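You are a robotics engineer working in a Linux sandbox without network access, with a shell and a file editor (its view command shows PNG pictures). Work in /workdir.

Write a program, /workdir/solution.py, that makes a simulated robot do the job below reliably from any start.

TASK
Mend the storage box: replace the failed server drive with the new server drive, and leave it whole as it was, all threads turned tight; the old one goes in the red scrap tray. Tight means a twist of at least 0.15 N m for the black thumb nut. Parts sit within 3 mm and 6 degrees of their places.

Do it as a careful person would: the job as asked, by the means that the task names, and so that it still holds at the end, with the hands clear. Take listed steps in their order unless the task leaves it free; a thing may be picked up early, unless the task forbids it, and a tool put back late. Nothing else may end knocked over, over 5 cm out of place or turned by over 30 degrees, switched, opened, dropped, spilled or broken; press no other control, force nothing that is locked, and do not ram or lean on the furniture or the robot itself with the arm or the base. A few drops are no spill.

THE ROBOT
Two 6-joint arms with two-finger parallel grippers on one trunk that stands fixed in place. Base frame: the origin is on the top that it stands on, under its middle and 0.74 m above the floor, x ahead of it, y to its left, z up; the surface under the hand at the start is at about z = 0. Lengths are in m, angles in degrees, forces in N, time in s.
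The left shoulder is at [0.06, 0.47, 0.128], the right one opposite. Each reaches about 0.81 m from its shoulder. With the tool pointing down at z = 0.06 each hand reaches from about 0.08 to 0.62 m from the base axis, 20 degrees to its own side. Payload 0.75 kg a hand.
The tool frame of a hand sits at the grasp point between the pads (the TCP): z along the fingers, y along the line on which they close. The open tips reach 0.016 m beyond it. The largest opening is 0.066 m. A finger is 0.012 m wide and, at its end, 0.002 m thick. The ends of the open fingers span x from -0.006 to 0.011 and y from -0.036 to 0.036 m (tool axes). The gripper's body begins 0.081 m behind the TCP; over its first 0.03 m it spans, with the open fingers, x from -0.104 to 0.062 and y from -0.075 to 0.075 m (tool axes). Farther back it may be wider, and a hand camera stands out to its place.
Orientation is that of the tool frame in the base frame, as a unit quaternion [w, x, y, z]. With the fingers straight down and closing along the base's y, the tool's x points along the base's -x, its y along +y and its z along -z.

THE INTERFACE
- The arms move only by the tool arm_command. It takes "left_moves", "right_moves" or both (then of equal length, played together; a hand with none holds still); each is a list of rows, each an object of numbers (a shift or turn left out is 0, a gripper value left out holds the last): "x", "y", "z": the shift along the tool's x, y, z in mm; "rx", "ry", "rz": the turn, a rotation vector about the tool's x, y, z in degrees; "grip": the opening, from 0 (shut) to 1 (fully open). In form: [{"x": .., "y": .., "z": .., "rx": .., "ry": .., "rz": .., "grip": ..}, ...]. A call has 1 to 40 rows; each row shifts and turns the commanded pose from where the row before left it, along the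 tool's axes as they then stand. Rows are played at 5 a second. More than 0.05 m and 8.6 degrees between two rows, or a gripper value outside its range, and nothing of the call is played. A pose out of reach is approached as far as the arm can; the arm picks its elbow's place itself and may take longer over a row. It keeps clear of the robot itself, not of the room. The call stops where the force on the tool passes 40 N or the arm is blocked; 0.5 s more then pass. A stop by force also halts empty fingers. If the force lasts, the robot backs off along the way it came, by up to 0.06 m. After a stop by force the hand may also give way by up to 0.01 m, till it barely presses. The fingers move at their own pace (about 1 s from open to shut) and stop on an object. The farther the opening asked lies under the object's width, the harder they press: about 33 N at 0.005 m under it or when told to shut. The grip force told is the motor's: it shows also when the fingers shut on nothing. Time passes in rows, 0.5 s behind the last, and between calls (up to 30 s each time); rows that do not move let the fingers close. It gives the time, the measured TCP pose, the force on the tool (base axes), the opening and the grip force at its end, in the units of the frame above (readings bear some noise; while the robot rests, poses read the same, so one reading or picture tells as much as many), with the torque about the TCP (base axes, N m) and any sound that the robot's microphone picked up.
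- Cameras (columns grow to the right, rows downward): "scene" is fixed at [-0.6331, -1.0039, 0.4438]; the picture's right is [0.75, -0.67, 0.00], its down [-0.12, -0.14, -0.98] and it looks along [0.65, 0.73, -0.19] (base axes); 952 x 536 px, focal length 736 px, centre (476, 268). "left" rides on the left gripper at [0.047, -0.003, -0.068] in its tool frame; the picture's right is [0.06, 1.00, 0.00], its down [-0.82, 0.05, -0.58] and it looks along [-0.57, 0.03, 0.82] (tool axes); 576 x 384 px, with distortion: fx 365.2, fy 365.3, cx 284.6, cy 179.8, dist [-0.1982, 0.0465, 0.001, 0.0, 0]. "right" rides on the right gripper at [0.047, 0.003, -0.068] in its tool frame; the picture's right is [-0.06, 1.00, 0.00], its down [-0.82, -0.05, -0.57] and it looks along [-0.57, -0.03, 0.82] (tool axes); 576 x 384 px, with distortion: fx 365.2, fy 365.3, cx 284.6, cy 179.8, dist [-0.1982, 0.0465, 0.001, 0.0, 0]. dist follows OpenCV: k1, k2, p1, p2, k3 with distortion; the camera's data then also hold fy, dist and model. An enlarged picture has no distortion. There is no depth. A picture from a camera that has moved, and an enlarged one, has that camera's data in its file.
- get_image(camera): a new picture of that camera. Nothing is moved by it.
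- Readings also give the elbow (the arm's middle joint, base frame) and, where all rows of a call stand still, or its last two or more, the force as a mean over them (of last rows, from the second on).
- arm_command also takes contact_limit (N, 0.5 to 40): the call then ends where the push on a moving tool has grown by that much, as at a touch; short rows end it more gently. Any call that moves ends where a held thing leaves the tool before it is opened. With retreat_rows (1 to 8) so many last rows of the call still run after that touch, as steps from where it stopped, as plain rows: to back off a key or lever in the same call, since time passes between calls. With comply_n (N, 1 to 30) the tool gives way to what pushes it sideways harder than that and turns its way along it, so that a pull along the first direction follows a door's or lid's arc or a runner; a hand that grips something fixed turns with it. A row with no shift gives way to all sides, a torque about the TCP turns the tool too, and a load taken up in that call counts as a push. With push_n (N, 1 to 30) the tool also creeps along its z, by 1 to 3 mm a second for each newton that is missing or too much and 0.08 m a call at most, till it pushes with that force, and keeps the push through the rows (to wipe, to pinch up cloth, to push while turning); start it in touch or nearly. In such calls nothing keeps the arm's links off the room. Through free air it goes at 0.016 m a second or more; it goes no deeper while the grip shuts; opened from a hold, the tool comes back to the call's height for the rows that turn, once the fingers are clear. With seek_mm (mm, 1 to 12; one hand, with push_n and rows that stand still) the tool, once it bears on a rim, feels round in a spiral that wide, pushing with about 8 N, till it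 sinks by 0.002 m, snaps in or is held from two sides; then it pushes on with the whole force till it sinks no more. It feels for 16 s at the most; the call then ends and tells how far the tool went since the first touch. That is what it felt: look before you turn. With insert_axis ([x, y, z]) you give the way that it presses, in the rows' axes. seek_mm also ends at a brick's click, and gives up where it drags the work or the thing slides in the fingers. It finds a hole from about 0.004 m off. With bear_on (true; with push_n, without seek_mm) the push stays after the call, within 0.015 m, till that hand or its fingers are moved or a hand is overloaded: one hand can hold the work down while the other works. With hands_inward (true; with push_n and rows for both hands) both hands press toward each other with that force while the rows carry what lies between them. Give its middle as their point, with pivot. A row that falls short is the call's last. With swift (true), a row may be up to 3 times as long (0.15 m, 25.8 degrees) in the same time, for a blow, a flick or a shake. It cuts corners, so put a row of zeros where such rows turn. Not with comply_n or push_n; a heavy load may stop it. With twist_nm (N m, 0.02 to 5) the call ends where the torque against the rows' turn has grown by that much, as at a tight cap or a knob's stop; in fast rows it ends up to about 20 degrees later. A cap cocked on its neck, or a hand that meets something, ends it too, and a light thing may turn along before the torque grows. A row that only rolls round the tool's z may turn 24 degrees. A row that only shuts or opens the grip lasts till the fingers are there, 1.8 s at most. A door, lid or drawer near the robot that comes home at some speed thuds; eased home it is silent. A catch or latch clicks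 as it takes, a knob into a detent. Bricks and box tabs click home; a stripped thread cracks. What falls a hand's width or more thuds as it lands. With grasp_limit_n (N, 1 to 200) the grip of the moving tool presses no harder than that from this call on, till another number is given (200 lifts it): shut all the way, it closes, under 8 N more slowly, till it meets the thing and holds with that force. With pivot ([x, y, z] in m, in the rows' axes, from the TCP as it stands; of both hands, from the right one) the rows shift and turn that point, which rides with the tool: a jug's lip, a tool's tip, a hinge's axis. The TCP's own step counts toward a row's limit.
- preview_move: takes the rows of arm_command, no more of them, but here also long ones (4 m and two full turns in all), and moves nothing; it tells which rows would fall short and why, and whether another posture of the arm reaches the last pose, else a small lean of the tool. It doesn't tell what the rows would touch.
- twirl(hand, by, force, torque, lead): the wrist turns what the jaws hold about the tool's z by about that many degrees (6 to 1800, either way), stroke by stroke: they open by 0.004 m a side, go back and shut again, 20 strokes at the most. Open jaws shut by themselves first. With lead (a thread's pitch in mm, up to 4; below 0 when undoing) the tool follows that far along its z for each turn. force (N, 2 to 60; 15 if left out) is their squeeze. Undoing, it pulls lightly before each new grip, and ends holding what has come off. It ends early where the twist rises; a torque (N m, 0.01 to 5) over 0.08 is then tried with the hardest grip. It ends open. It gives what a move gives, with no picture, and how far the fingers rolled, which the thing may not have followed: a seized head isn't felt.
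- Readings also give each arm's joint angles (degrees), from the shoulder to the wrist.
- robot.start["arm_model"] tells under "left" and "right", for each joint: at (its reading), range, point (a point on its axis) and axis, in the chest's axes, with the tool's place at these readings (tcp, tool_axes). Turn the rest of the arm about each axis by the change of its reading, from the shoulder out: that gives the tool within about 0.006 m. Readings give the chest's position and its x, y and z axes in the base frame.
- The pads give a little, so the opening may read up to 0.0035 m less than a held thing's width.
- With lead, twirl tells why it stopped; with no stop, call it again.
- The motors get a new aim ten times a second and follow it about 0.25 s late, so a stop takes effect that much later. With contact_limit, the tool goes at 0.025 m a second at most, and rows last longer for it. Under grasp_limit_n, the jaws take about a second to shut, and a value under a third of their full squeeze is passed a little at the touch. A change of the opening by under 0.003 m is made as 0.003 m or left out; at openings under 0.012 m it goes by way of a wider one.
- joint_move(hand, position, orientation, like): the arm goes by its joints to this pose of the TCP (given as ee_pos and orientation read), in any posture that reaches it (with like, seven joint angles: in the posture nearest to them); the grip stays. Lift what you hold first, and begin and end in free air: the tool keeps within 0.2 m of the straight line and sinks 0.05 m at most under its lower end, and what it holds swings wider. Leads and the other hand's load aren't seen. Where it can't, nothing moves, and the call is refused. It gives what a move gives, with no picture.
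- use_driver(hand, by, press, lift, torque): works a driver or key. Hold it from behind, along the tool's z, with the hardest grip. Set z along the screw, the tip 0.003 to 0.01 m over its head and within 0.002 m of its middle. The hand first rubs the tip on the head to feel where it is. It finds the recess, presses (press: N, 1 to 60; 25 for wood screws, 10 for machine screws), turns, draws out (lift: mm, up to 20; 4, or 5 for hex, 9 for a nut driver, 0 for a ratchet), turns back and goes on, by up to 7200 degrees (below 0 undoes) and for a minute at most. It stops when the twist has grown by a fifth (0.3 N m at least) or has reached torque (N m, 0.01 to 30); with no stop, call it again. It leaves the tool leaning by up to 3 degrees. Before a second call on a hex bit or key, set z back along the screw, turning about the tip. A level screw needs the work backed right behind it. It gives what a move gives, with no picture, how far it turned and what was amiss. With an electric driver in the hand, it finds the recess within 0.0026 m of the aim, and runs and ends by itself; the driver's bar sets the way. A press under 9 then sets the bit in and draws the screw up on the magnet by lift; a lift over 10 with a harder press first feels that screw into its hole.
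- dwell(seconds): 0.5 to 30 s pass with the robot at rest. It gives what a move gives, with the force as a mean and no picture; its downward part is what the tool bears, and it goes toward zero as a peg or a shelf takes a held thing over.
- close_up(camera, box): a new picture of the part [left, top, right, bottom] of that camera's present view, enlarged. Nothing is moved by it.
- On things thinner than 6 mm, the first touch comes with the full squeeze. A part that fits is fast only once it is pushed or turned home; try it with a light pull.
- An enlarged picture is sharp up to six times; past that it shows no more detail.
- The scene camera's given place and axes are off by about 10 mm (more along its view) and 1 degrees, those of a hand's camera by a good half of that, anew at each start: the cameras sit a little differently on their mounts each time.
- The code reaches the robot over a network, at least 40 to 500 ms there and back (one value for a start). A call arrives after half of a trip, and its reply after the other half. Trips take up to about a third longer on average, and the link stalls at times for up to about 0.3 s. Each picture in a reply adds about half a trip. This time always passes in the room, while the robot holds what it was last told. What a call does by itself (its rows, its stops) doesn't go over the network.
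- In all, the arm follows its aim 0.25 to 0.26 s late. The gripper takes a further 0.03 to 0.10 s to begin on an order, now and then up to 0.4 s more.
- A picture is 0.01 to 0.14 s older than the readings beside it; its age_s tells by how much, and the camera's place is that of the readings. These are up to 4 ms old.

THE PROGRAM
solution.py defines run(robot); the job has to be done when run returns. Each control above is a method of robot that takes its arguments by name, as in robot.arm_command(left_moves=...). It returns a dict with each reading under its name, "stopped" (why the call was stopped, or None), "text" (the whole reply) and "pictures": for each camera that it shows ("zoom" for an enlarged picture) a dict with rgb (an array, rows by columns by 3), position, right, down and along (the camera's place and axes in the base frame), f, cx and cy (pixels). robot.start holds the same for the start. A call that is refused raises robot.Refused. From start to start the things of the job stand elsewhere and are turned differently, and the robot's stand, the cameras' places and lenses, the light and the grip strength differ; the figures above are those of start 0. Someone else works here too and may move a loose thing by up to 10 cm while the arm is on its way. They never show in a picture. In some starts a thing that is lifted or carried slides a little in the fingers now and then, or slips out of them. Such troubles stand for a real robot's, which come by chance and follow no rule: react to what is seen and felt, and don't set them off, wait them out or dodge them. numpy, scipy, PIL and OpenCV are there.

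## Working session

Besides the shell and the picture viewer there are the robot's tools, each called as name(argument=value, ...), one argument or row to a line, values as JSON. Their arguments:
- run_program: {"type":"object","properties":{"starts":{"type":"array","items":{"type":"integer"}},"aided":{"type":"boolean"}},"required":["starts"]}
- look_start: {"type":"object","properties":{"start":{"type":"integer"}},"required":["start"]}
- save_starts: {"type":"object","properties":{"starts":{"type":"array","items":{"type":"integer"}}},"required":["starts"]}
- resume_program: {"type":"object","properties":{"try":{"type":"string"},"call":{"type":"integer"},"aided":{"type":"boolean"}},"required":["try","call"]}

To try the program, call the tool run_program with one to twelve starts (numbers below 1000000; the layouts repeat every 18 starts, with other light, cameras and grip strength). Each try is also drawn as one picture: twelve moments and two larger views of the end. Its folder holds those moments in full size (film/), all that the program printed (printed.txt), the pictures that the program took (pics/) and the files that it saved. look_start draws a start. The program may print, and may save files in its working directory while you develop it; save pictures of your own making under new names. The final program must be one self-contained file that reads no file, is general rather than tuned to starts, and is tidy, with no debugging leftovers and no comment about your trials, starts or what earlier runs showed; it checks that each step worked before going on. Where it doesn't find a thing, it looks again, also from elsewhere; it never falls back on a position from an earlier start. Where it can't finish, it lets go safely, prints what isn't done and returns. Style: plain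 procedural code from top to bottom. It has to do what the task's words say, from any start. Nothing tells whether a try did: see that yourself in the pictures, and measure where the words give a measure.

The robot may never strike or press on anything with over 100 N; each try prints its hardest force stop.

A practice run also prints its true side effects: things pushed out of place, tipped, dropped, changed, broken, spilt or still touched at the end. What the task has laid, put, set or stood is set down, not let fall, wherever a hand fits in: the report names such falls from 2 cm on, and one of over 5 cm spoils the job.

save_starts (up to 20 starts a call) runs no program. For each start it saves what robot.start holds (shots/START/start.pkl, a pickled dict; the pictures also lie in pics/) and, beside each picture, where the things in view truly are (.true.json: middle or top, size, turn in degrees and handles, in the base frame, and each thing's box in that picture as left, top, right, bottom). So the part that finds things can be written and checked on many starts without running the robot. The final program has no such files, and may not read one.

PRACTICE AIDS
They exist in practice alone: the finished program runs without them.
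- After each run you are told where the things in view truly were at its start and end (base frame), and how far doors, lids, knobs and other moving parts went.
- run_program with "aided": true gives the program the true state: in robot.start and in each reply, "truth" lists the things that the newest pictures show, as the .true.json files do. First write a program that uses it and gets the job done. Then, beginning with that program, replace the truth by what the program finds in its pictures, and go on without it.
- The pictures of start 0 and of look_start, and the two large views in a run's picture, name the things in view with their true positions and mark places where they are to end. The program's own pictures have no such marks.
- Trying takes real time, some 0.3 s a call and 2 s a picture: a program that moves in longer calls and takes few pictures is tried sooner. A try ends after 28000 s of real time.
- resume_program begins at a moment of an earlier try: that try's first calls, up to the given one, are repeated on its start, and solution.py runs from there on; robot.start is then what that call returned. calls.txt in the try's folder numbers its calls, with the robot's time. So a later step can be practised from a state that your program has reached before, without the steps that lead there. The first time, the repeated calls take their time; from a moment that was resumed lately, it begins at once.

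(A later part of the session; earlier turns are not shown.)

```bash
cd /workdir; sed -n 1,157p dev/p2_model.py
```

```text
# ---------------------------------------------------------------- models of the parts, in millimetres
# The box's frame: x along it, to the right for one who faces its front; y to its back; z up from the table.

TONE = {"dark": 0.1, "blue": 0.4, "red": 0.4, "orange": 0.45, "grey": 0.5, "table": 0.6, "light": 0.9, "hole": 0.0}
FINGER = np.array([[15.1, 26.3, -28], [8.6, -0.23, 15], [-2.7, 0.33, 16.4], [-16.7, 3.43, -33]]) / 1000
KNUCKLE = np.array([[-24, 5, -58], [-10, 60, -60], [22, 60, -50], [22, 45, -28]]) / 1000
FIT_FLOOR = np.array([0.15, 0.15, 0.15, 0.08, 0.08, 0.08])  # no match is trusted further than this
DEPTH_FLOOR = 0.005  # nor, along the line of sight, further than this share of the distance
ROD, ROD_TIP = 0.09, 0.155  # how far the rods stand from the middle, and the height at which a hole takes them


def box(x0, x1, y0, y1, z0, z1, colour):
    return "box", np.array([min(x0, x1), min(y0, y1), z0, max(x0, x1), max(y0, y1), z1]) / 1000, colour


def lump(*sizes):
    """A box with rounded edges: it hides things, but its outline is too vague to measure by."""
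    return ("lump",) + box(*sizes)[1:]


def cylinder(x, y, radius, z0, z1, colour):
    return "cylinder", np.array([x, y, radius, z0, z1]) / 1000, colour


def disc(x, y, radius, z, colour):
    return "disc", np.array([x, y, radius, z - 0.02, z + 0.02]) / 1000, colour


def shell(x, y, wall, height, floor, colour):
    return ([box(-x, x, (y - wall) * s, y * s, 0, height, colour) for s in BOTH]
            + [box((x - wall) * s, x * s, -y, y, 0, height, colour) for s in BOTH]
            + [box(1 - x, x - 1, 1 - y, y - 1, *floor, colour)])


def drive(stripe):
    return [box(-7.5, 7.5, -35, 35, 0, 100, "dark"), box(7.4, 7.55, -35, 35, 0, 99.9, "grey"),
            box(-6.1, 6.1, -31, 31, 99.9, 100.05, stripe)]


def gripper(opening):
    y, pieces = 500 * opening, ((-24, 24, 33, -81, -20), (-14, 14, 21, -20, 0), (-7, 11, 9, 0, 10), (-4, 9, 4, 10, 16))
    fingers = [box(x0, x1, s * y, s * (y + thick), z0, z1, "dark") for x0, x1, thick, z0, z1 in pieces for s in BOTH]
    rail, wrist = box(-42, 42, -75, 75, -115, -78, "dark"), box(-45, 45, -45, 45, -230, -115, "dark")
    return fingers + [rail, wrist, box(-108, -30, -30, 30, -165, -90, "dark"), box(25, 66, -22, 22, -100, -60, "dark")]


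def shifted(solids, T):
    """The solids of a part that sits squarely at T."""
    moved = []
    for kind, g, colour in solids:
        if len(g) == 6:
            corners = apply(frame(T[:3, 3], np.round(T[:3, :3])), g.reshape(2, 3))
            moved.append((kind, np.r_[corners.min(0), corners.max(0)], colour))
        else:
            moved.append((kind, np.r_[apply(T, [g[0], g[1], 0])[:2], g[2], g[3:] + T[2, 3]], colour))
    return moved


def bounds(solid):
    g = solid[1]
    return g.reshape(2, 3) if len(g) == 6 else np.array([np.r_[g[:2] - g[2], g[3]], np.r_[g[:2] + g[2], g[4]]])


def lattice(solids, step):
    """Points that fill the solids, about a step apart."""
    return np.vstack([list(itertools.product(*[np.linspace(a, b, int((b - a) / step) + 2) for a, b in bounds(solid).T]))
                      for solid in solids])


def corners_of(name):
    """The corners of a part's boxes, and points round the rims of its cylinders."""
    ring = np.array([rot([0, 0, turn])[:2, 0] for turn in range(0, 360, 15)])
    return np.vstack([lattice([(kind, g)], 1) if len(g) == 6
                      else [np.r_[p, z] for p in g[:2] + g[2] * ring for z in g[3:]]
                      for kind, g, _ in MODEL[name]])


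def centre_of(name):
    return (corners_of(name).min(0) + corners_of(name).max(0)) / 2


def resting(name, R):
    """The pose in which a part, turned by R, touches the table with its centre over the origin."""
    return frame(-np.r_[(R @ centre_of(name))[:2], (corners_of(name) @ R[2]).min()], R)


BOTH = (1, -1)
NUTS, BAYS = ("left nut", "right nut"), ("drive 1", "drive 2", "drive 3", "drive 4")
MODEL = {
    "chassis": [box(-109.8, 109.8, -51.7, 51.7, 0, 67.5, "dark")]
               + [cylinder(90 * s, 0, 2.5, 67.5, 156.5, "grey") for s in BOTH],
    "hood": shell(110, 52, 3, 83, (80, 83), "light") + [lump(-36, 36, -8, 8, 101, 112, "dark")]
            + [lump(24 * s, 36 * s, -7.5, 7.5, 83, 101, "dark") for s in BOTH],
    "bridge": [box(50.6 * s, 100 * s, -26, 26, 0, 3, "light") for s in BOTH]
              + [box(-50.6, 50.6, -24.8, 24.8, 3, 17.5, "dark")]
              + [lump(-50.6, 50.6, -26, 26, 0, 0.5, "light"), lump(-50.6, 50.6, -26, 26, 0.5, 3, "dark")]
              + [disc(26 * s, 0, 5.3, 17.6, "light") for s in BOTH]
              + [cylinder(90 * s, 0, 7.9, 3, 18, "light") for s in BOTH],
    "bar": [box(-100, 100, -12, 12, 2, 14, "orange"), lump(-78, 78, -12, 12, 0, 2, "dark")],
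    "tray": shell(70, 85, 5, 35, (0, 4), "red"),
    "holder": [box(-22, 22, -50, 50, 0, 4, "dark"), box(-12, 12, -40, 40, 4, 30, "dark")],
    "old drive": drive("red"),
    **{name: drive("blue") for name in BAYS + ("new drive",)},
    **{name: [cylinder(0, 0, 11.9, 3, 15, "dark"), cylinder(0, 0, 7.5, 0, 3, "dark")] for name in NUTS},
}
NUT_HOLES = [disc(0, 0, 2.5, z, "hole") for z in (0, 15)]
SEAT = {"hood": frame([0, 0, 0.068]), "bridge": frame([0, 0, 0.130]), "bar": frame([0, 0, 0.116]),
        "left nut": frame([-ROD, 0, 0.151]), "right nut": frame([ROD, 0, 0.151]),
        **{name: frame([0.036 * k - 0.054, 0, 0.016]) for k, name in enumerate(BAYS)}}

FULL_OPENING = 0.066
GRIPPER, FOREARM_SHAPE = gripper(FULL_OPENING), [box(-35, 35, -35, 35, -300, 30, "dark")]
GRIPPER_POINTS, FOREARM_POINTS = lattice(GRIPPER, 0.03), lattice(FOREARM_SHAPE, 0.04)

SLIGHT, DEEP = (0, 10, -10), (0, 10, 20, 30, -10)  # the leans that the tool may take
# How each part is taken: the grasp point's height over its foot, the tool's turns and leans, how far off the middle
# it may be held at need, the opening before the grip, the width in it, and the lift that frees the part from the box.
GRIP = {
    "hood": dict(height=0.103, turns=(0, 180), leans=DEEP, aside=0, opening=0.045, width=0.0147, lift=0.10),
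    "bridge": dict(height=0.0195, turns=(0, 180), leans=SLIGHT, aside=0.026, opening=0.066, width=0.05, lift=0.04),
    "bar": dict(height=0.0185, turns=(0, 180), leans=SLIGHT, aside=0.06, opening=0.04, width=0.023, lift=0.055),
    **{name: dict(height=0.096, turns=(90, -90), leans=DEEP, aside=0, opening=0.024, width=0.0145, lift=0.11)
       for name in ("old drive", "new drive")},
    **{name: dict(height=0.0195, turns=range(0, 360, 30), leans=(0,), aside=0, opening=0.04, width=0.022, lift=0.02)
       for name in NUTS},
}
# For a fallen part: where it may be pinched (a point, the turn from its y to the line between the pads, the width),
# the sides that it can stand on (as turns about its z), and how far it may lean when it is set on its foot.
ACROSS, THROUGH = ORIGIN, np.array([90, 0, 0])
PINCHES = {
    "hood": [([0, 0, 106.5], [turn, 0, 0], 14) for turn in (0, 25, -25, 60, -60)]
            + [([0, 50.5 * s, 14], ACROSS, 2) for s in BOTH],
    "bridge": [([x, 0, 9.5], ACROSS, 50) for x in (0, 35, -35)]
              + [([26 * s, 16 * t, 9], THROUGH, 17) for s in BOTH for t in BOTH],
    "bar": [([x, 0, z], ACROSS, 23) for x in (0, 45, -45) for z in (8.5, 6)]
           + [([x, y, 7], THROUGH, 13) for x in (0, 45, -45) for y in (0, 7, -7)],
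    **{name: [([0, y, z], [0, 0, 90], 14.5) for y in (0, 21, -21) for z in (14, 50, 86)]
       for name in ("old drive", "new drive")},
    **{name: [([0, 0, z], [0, 0, turn], 22) for z in (6.5, 9) for turn in range(0, 180, 30)]
             + [([0, 0, 7.5], THROUGH, 14)]
       for name in NUTS},
}
SIDES = {"hood": (0, 90, 180, 270), "bridge": (), **{name: (90, 270) for name in ("bar", "old drive", "new drive")},
         **{name: range(0, 360, 30) for name in NUTS}}
TOPPLE = {"hood": 10, "bridge": 60, "bar": 60, "old drive": 0, "new drive": 0, **{name: 35 for name in NUTS}}
MARGINS = ((0.05, 10), (0.035, 6), (0.02, 2))  # the bare rim and the ease asked of a spot, from ample to scant
PAD = 0.01  # how far beyond the TCP the pads bear on a part
FULL_TRAY = [box(-45, 45, -70, 70, 0, 105, "red")]  # the room that the old drive may take up in the tray
OPEN_POINTS = {name: lattice(gripper(grip["opening"]), 0.025) for name, grip in GRIP.items()}
ON_RODS = {"bar": 0.039, "bridge": 0.027, "hood": 0.008}  # how far over its seat each would lie on the rods' tips
STROKE, PITCH, TIGHT = 300, 0.0008, 0.235  # the twist aimed at has a margin over the 0.15 N m asked for

SLACK = np.array([0.04, 0.03, 0.04, 0.1, 0.07, 0.1])
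STIFFNESS = np.array([0.75, 4.4, 3.6, 0.9, 1.9, 0.31])
FIXED, SEATED = np.zeros(6), np.array([0.4, 0.4, 0.2, 0.1, 0.1, 0.2])
AREA, CELL, HIGHEST = np.array([[-0.15, -1.0], [0.75, 1.0]]), 0.005, 0.28
```

```bash
cd /workdir/dev; export OMP_NUM_THREADS=1 OPENBLAS_NUM_THREADS=1; ls ../runs/081_start157/ ../runs/081_start157/pics | head -60; cat sh.py sp.py; cat p3_see.py | sed -n 90,218p
```

```text
../runs/081_start157/:
calls.txt
film
film.png
fit001.jpg
fit002.jpg
fit003.jpg
fit004.jpg
fit005.jpg
fit006.jpg
fit007.jpg
fit008.jpg
pic001.pkl
pic002.pkl
pic003.pkl
pic004.pkl
pic005.pkl
pic006.pkl
pic007.pkl
pic008.pkl
pics
printed.txt
solution.py
trace.txt

../runs/081_start157/pics:
321_scene.json
321_scene.png
322_left.json
322_left.png
323_right.json
323_right.png
325_right.json
325_right.png
331_right.json
331_right.png
333_right.json
333_right.png
340_right.json
340_right.png
342_right.json
342_right.png
350_right.json
350_right.png
352_right.json
352_right.png
355_right.json
355_right.png
356_scene.json
356_scene.png
357_left.json
357_left.png
358_right.json
358_right.png
# usage: sh.py run n1,n2,... [cols] [scale] [gamma]   (fit overlays if n has an f suffix)
import sys
from core import *
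from viz import mosaic
run=sys.argv[1]; L=sys.argv[2].split(','); cols=int(sys.argv[3]) if len(sys.argv)>3 else 3; sc=float(sys.argv[4]) if len(sys.argv)>4 else 1; g=float(sys.argv[5]) if len(sys.argv)>5 else 1
ims=[]
for n in L:
    if n.endswith('f'): im=cv2.imread('/workdir/runs/%s/fit%03d.jpg'%(run,int(n[:-1])))[:,:,::-1]
    elif n.endswith('m'): im=cv2.imread(sorted(__import__('glob').glob('/workdir/runs/%s/film/*'%run))[int(n[:-1])])[:,:,::-1]; im=cv2.resize(im,(576,int(576*im.shape[0]/im.shape[1])))
    else: im=loadpic(run,int(n))['rgb']
    ims.append((255*(im/255.)**g).astype(np.uint8))
mosaic(ims,cols,sc=sc,labels=L)
# mosaic of the simulator's own pictures: sp.py RUN 682l,683r cols scale gamma
import sys,cv2,numpy as np
run,ns,cols=sys.argv[1],sys.argv[2].split(','),int(sys.argv[3]); sc=float(sys.argv[4]) if len(sys.argv)>4 else 1; g=float(sys.argv[5]) if len(sys.argv)>5 else 1
ims=[]
for n in ns:
    im=cv2.imread('/workdir/runs/%s/pics/%03d_%s.png'%(run,int(n[:-1]),{'l':'left','r':'right','s':'scene'}[n[-1]])); im=cv2.resize(im,(576,384))
    im=cv2.resize((255*(im/255.)**g).astype(np.uint8),None,fx=sc,fy=sc,interpolation=cv2.INTER_AREA if sc<1 else cv2.INTER_CUBIC); cv2.putText(im,n,(5,18),0,.6,(0,255,255),2); ims.append(im)
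ims+=[ims[0]*0]*(-len(ims)%cols)
cv2.imwrite('/workdir/pics/a.png',np.vstack([np.hstack(ims[i:i+cols]) for i in range(0,len(ims),cols)]))

def visible_edges(pic, solids, T, others):
    """The edge points that should show, with the sense of their contrast and their weight."""
    eye = inv(T)[:3, 3]
    points, ways = outline(solids, eye, pic["f"])
    seen = in_view(pic, apply(T, points))[1]
    points, ways = points[seen], ways[seen]
    Q = apply(T, points)
    across = np.c_[pixels(pic, T, points, ways)[1], 0 * Q[:, 0]] * Q[:, 2:] * 1.2 / pic["f"]
    rays = np.vstack([Q, Q - across, Q + across])
    reach, which, face = cast(solids, eye, rays @ T[:3, :3])
    tone = tones(solids)[which]
    for more, pose in others:
        reach2, which, face2 = cast(more, inv(pose)[:3, 3], rays @ pose[:3, :3])
        hit = reach2 < reach
        reach[hit], tone[hit], face[hit] = reach2[hit], tones(more)[which[hit]], face2[hit] + 10
    depth = (np.minimum(reach, 99).reshape(3, -1) - 1) * np.linalg.norm(Q, axis=1)
    contrast, face = np.diff(tone.reshape(3, -1)[1:], axis=0)[0], face.reshape(3, -1)
    keep = (depth[0] > -0.0003) & ((contrast != 0) | (face[1] != face[2]) | (np.abs(depth[1] - depth[2]) > 0.004))
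    weight = np.where(contrast != 0, 1, 0.3) * np.linalg.norm(np.cross(ways, unit(points - eye)), axis=1)
    return points[keep], ways[keep], (np.sign(contrast) * (np.abs(contrast) > 0.33))[keep], weight[keep]


def edge_strength(pic, u, normals, sense, reach):
    """The strength of an edge at each half pixel along the normals."""
    if "channels" not in pic:
        r, g, b = cv2.split(cv2.GaussianBlur(pic["rgb"].astype(np.float32), (0, 0), 0.7))
        pic["channels"] = np.dstack([0.299 * r + 0.587 * g + 0.114 * b, g - (r + b) / 2, 0.7 * (r - b)])
    steps = np.arange(-reach - 1, reach + 1.01, 0.5)
    profile = 0
    for along in (-1.5, 0, 1.5):
        start = u + along * np.c_[normals[:, 1], -normals[:, 0]]
        xy = (start[:, None] + steps[None, :, None] * normals[:, None]).astype(np.float32)
        profile = profile + cv2.remap(pic["channels"], xy, None, cv2.INTER_CUBIC, borderMode=cv2.BORDER_REPLICATE) / 3
    slope = profile[:, 2:] - profile[:, :-2]
    return steps[1:-1], np.linalg.norm(slope, axis=2) * (slope[..., 0] * sense[:, None] >= 0)


def edge_candidates(pic, u, normals, sense, reach):
    """The places and the worth of the four strongest edges along each normal."""
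    steps, strength = edge_strength(pic, u, normals, sense, reach)
    a, b, c = strength[:, :-2], strength[:, 1:-1], strength[:, 2:]
    peak = np.where((b > a) & (b >= c) & (b > 2.5), b, 0)
    place = steps[1:-1] + 0.25 * (a - c) / np.minimum(a - 2 * b + c, -1e-6)
    best = np.argsort(-peak, axis=1)[:, :4]
    peak, place = np.take_along_axis(peak, best, 1), np.take_along_axis(place, best, 1)
    return np.where(peak > 0, place, 0), peak**2 / (peak**2 + 64)


def edge_jacobian(pic, T, points, normals, centre):
    u = project(pic, apply(T, points))
    moved = [project(pic, apply(T @ nudge(e, centre), points)) for e in np.eye(6) * 1e-3]
    return u, ((np.array(moved) - u) * normals).sum(2).T * 1e3


def coarse_match(pic, edges, T, centre, doubt):
    """Of many poses that the doubt allows, the one whose edges best meet those of the picture."""
    points, ways, sense, weight = edges
    u, normals = pixels(pic, T, points, ways)
    J = edge_jacobian(pic, T, points, normals, centre)[1] @ np.linalg.cholesky(doubt)
    _, spread, axes = np.linalg.svd(J / np.sqrt(len(J)), full_matrices=False)
    reach = int(min(4 * np.linalg.norm(spread) + 4, 90))
    steps, strength = edge_strength(pic, u, normals, sense, reach)
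    strength = (strength**2 / (strength**2 + 150)).astype(np.float32)
    rng, rows = np.random.default_rng(0), np.arange(len(u))
    best, scatter = np.zeros((1, 6)), np.full(6, 1.3)
    for blur in np.geomspace(max(spread[0] / 4, 1.5), 1.2, 4):
        smooth = cv2.GaussianBlur(strength, (int(blur * 6) * 2 + 1, 1), blur * 2) * weight[:, None]
        parents = best[rng.integers(len(best), size=2500)]
        tries = np.vstack([best, parents + rng.normal(size=(2500, 6)) * scatter @ axes])
        column = np.clip(np.round((tries @ J.T - steps[0]) * 2).astype(int), 0, len(steps) - 1)
        worth = smooth[rows, column].sum(1) * (1 - 0.004 * (tries**2).sum(1))
        best, scatter = tries[np.argsort(-worth)[:25]], np.minimum(0.8, 1.2 * blur / (spread + 1e-6))
    return T @ nudge(np.linalg.cholesky(doubt) @ best[0], centre)


def match(pic, edges_at, expected, centre, doubt):
    """Fit a model's edges to a picture, starting from its expected pose in camera axes."""
    T, prior = expected, np.linalg.inv(doubt)
    edges = edges_at(T)
    if len(edges[0]) < 12:
        return None
    T = coarse_match(pic, edges, T, centre, doubt)
    for reach, width in ((8, 2.5), (4, 1.3), (3, 0.7)):
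        points, ways, sense, weight = edges_at(T)
        if len(points) < 12:
            return None
        start, normals = pixels(pic, T, points, ways)
        places, worth = edge_candidates(pic, start, normals, sense, reach)
        for _ in range(5):
            u, J = edge_jacobian(pic, T, points, normals, centre)
            miss = places - ((u - start) * normals).sum(1)[:, None]
            chance = worth * np.exp(-0.5 * (miss / width)**2)
            share = chance / (chance.sum(1, keepdims=True) + 0.15) * weight[:, None] / (6 * width**2)
            info, pull = (J.T * share.sum(1)) @ J, J.T @ (share * miss).sum(1)
            step = np.linalg.solve(info + prior, pull - prior @ offset(expected, T, centre))
            last, T = T, T @ nudge(step, centre)
    good = chance.max(1) > 0.15
    telling = weight[:, None] * J[:, :2]**2  # how much each point tells of the place along the model's x and y
    spare = 2 * telling.max(0) + 1e-9
    return {"pose": last, "info": info, "pull": pull, "score": good @ weight / weight.sum(), "count": good @ weight,
            "pixels": u, "good": good,  # dev
            "each way": ((good @ telling + spare) / (telling.sum(0) + spare)).min()}


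def finger_edges(pic, T, width):
    points, ways, sense = [], [], []
    for s in (1, -1):
        corners = FINGER * [1, s, 1] + [0, s * width / 2, 0]
        for p, q, shares in zip(corners, corners[1:], ((0.3, 0.95, 30), (0.2, 0.8, 8), (0.05, 0.95, 40))):
            points.append(p + np.outer(np.linspace(*shares), q - p))
            ways.append(np.tile(unit(q - p), (shares[2], 1)))
            sense.append(np.full(shares[2], s))
    points, ways, sense = np.vstack(points), np.vstack(ways), np.concatenate(sense)
    seen = in_view({k: v for k, v in pic.items() if k != "hidden"}, apply(T, points))[1]
    return points[seen], ways[seen], sense[seen], np.ones(seen.sum())


def finger_mask(pic, T, width):
    mask = np.zeros(pic["rgb"].shape[:2], np.uint8)
    corners = np.vstack([FINGER, KNUCKLE, FINGER[:1]])
    rim = np.vstack([np.linspace(p, q, 12) for p, q in zip(corners, corners[1:])])
    for s in (1, -1):
        Q = apply(T, rim * [1, s, 1] + [0, s * width / 2, 0])
        Q[:, 2] = np.maximum(Q[:, 2], np.hypot(Q[:, 0], Q[:, 1]) / 1.5)
        cv2.fillPoly(mask, [np.round(project(pic, Q)).astype(np.int32)], 1)
    grow = 2 * int(pic["f"] / 73) + 1
    return cv2.dilate(mask, np.ones((grow, grow), np.uint8))
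```

```bash
cd /workdir/dev; export OMP_NUM_THREADS=1 OPENBLAS_NUM_THREADS=1; python3 sh.py 081_start157 1f,2f,3f,4f,5f,6f,7f,8f 3 0.8 0.8; sed -n '/^def see/,/^def [a-z_]*(/p' p4_filter.py
```

```text
def see_fingers(pic):
    hand = pic["hand"]
    found = measure(pic, hand, lambda T: finger_edges(pic, T, S[hand]["width"]), ORIGIN, 0.6)
    mask_picture(pic)
    return found


def riders(name):
def see(pic, name, least=0.65):
    """Match a part, with all that sits in place on it, to a picture."""
    eye = inv(where(pic["hand"] + " camera"))
    solids, others = assembly(name), surroundings(pic["hand"], eye, name)
    points = visible_edges(pic, solids, eye @ where(name), others)[0]
    if len(points) < 12:
        return None
    each_way = min(0.35, least - 0.2) if S["parts"][name]["owner"] is None and name != "chassis" else 0
    return measure(pic, name, lambda T: visible_edges(pic, solids, T, others), points.mean(0), least, each_way)
```

View /workdir/pics/a.png

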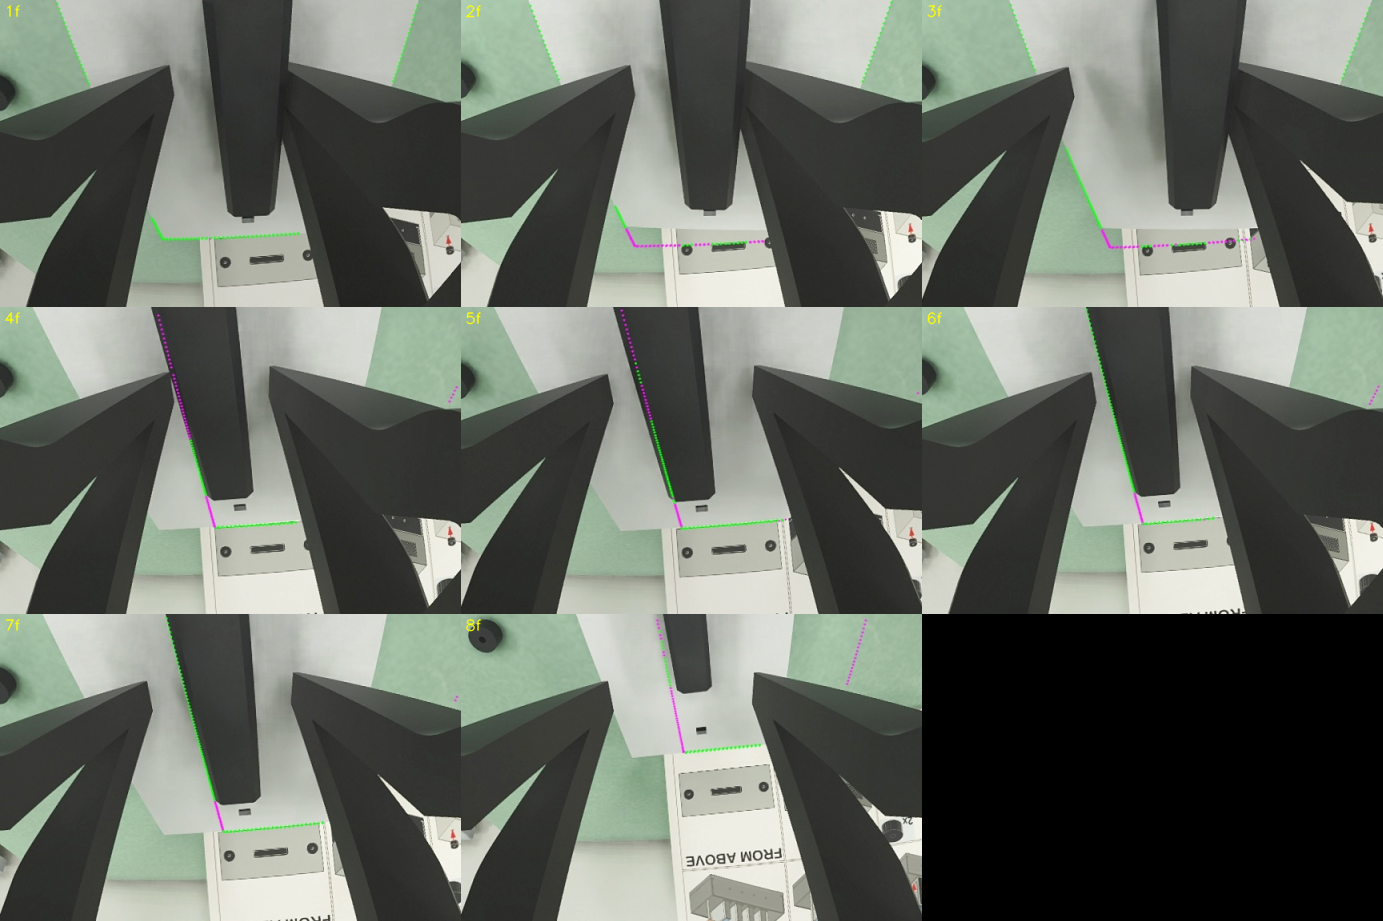

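```bash
cd /workdir/runs; grep -h -B1 "^ *unhook" 05[2-4]_*/trace.txt 06*/trace.txt 07[0-4]*/trace.txt 2>/dev/null | grep " pic " | awk '{print $5}' | sort | uniq -c | head -30
```

```text
      1 0.44
      1 0.50
      1 0.55
      1 0.60
      2 0.63
      1 0.65
      1 0.66
      1 0.67
      1 0.75
      1 0.77
      1 0.82
      1 0.84
      2 0.85
      1 0.88
      1 0.89
      1 0.90
      2 0.91
      4 0.93
      3 0.94
      2 0.95
      7 0.96
      8 0.97
     15 0.98
     24 0.99
    123 1.00
```

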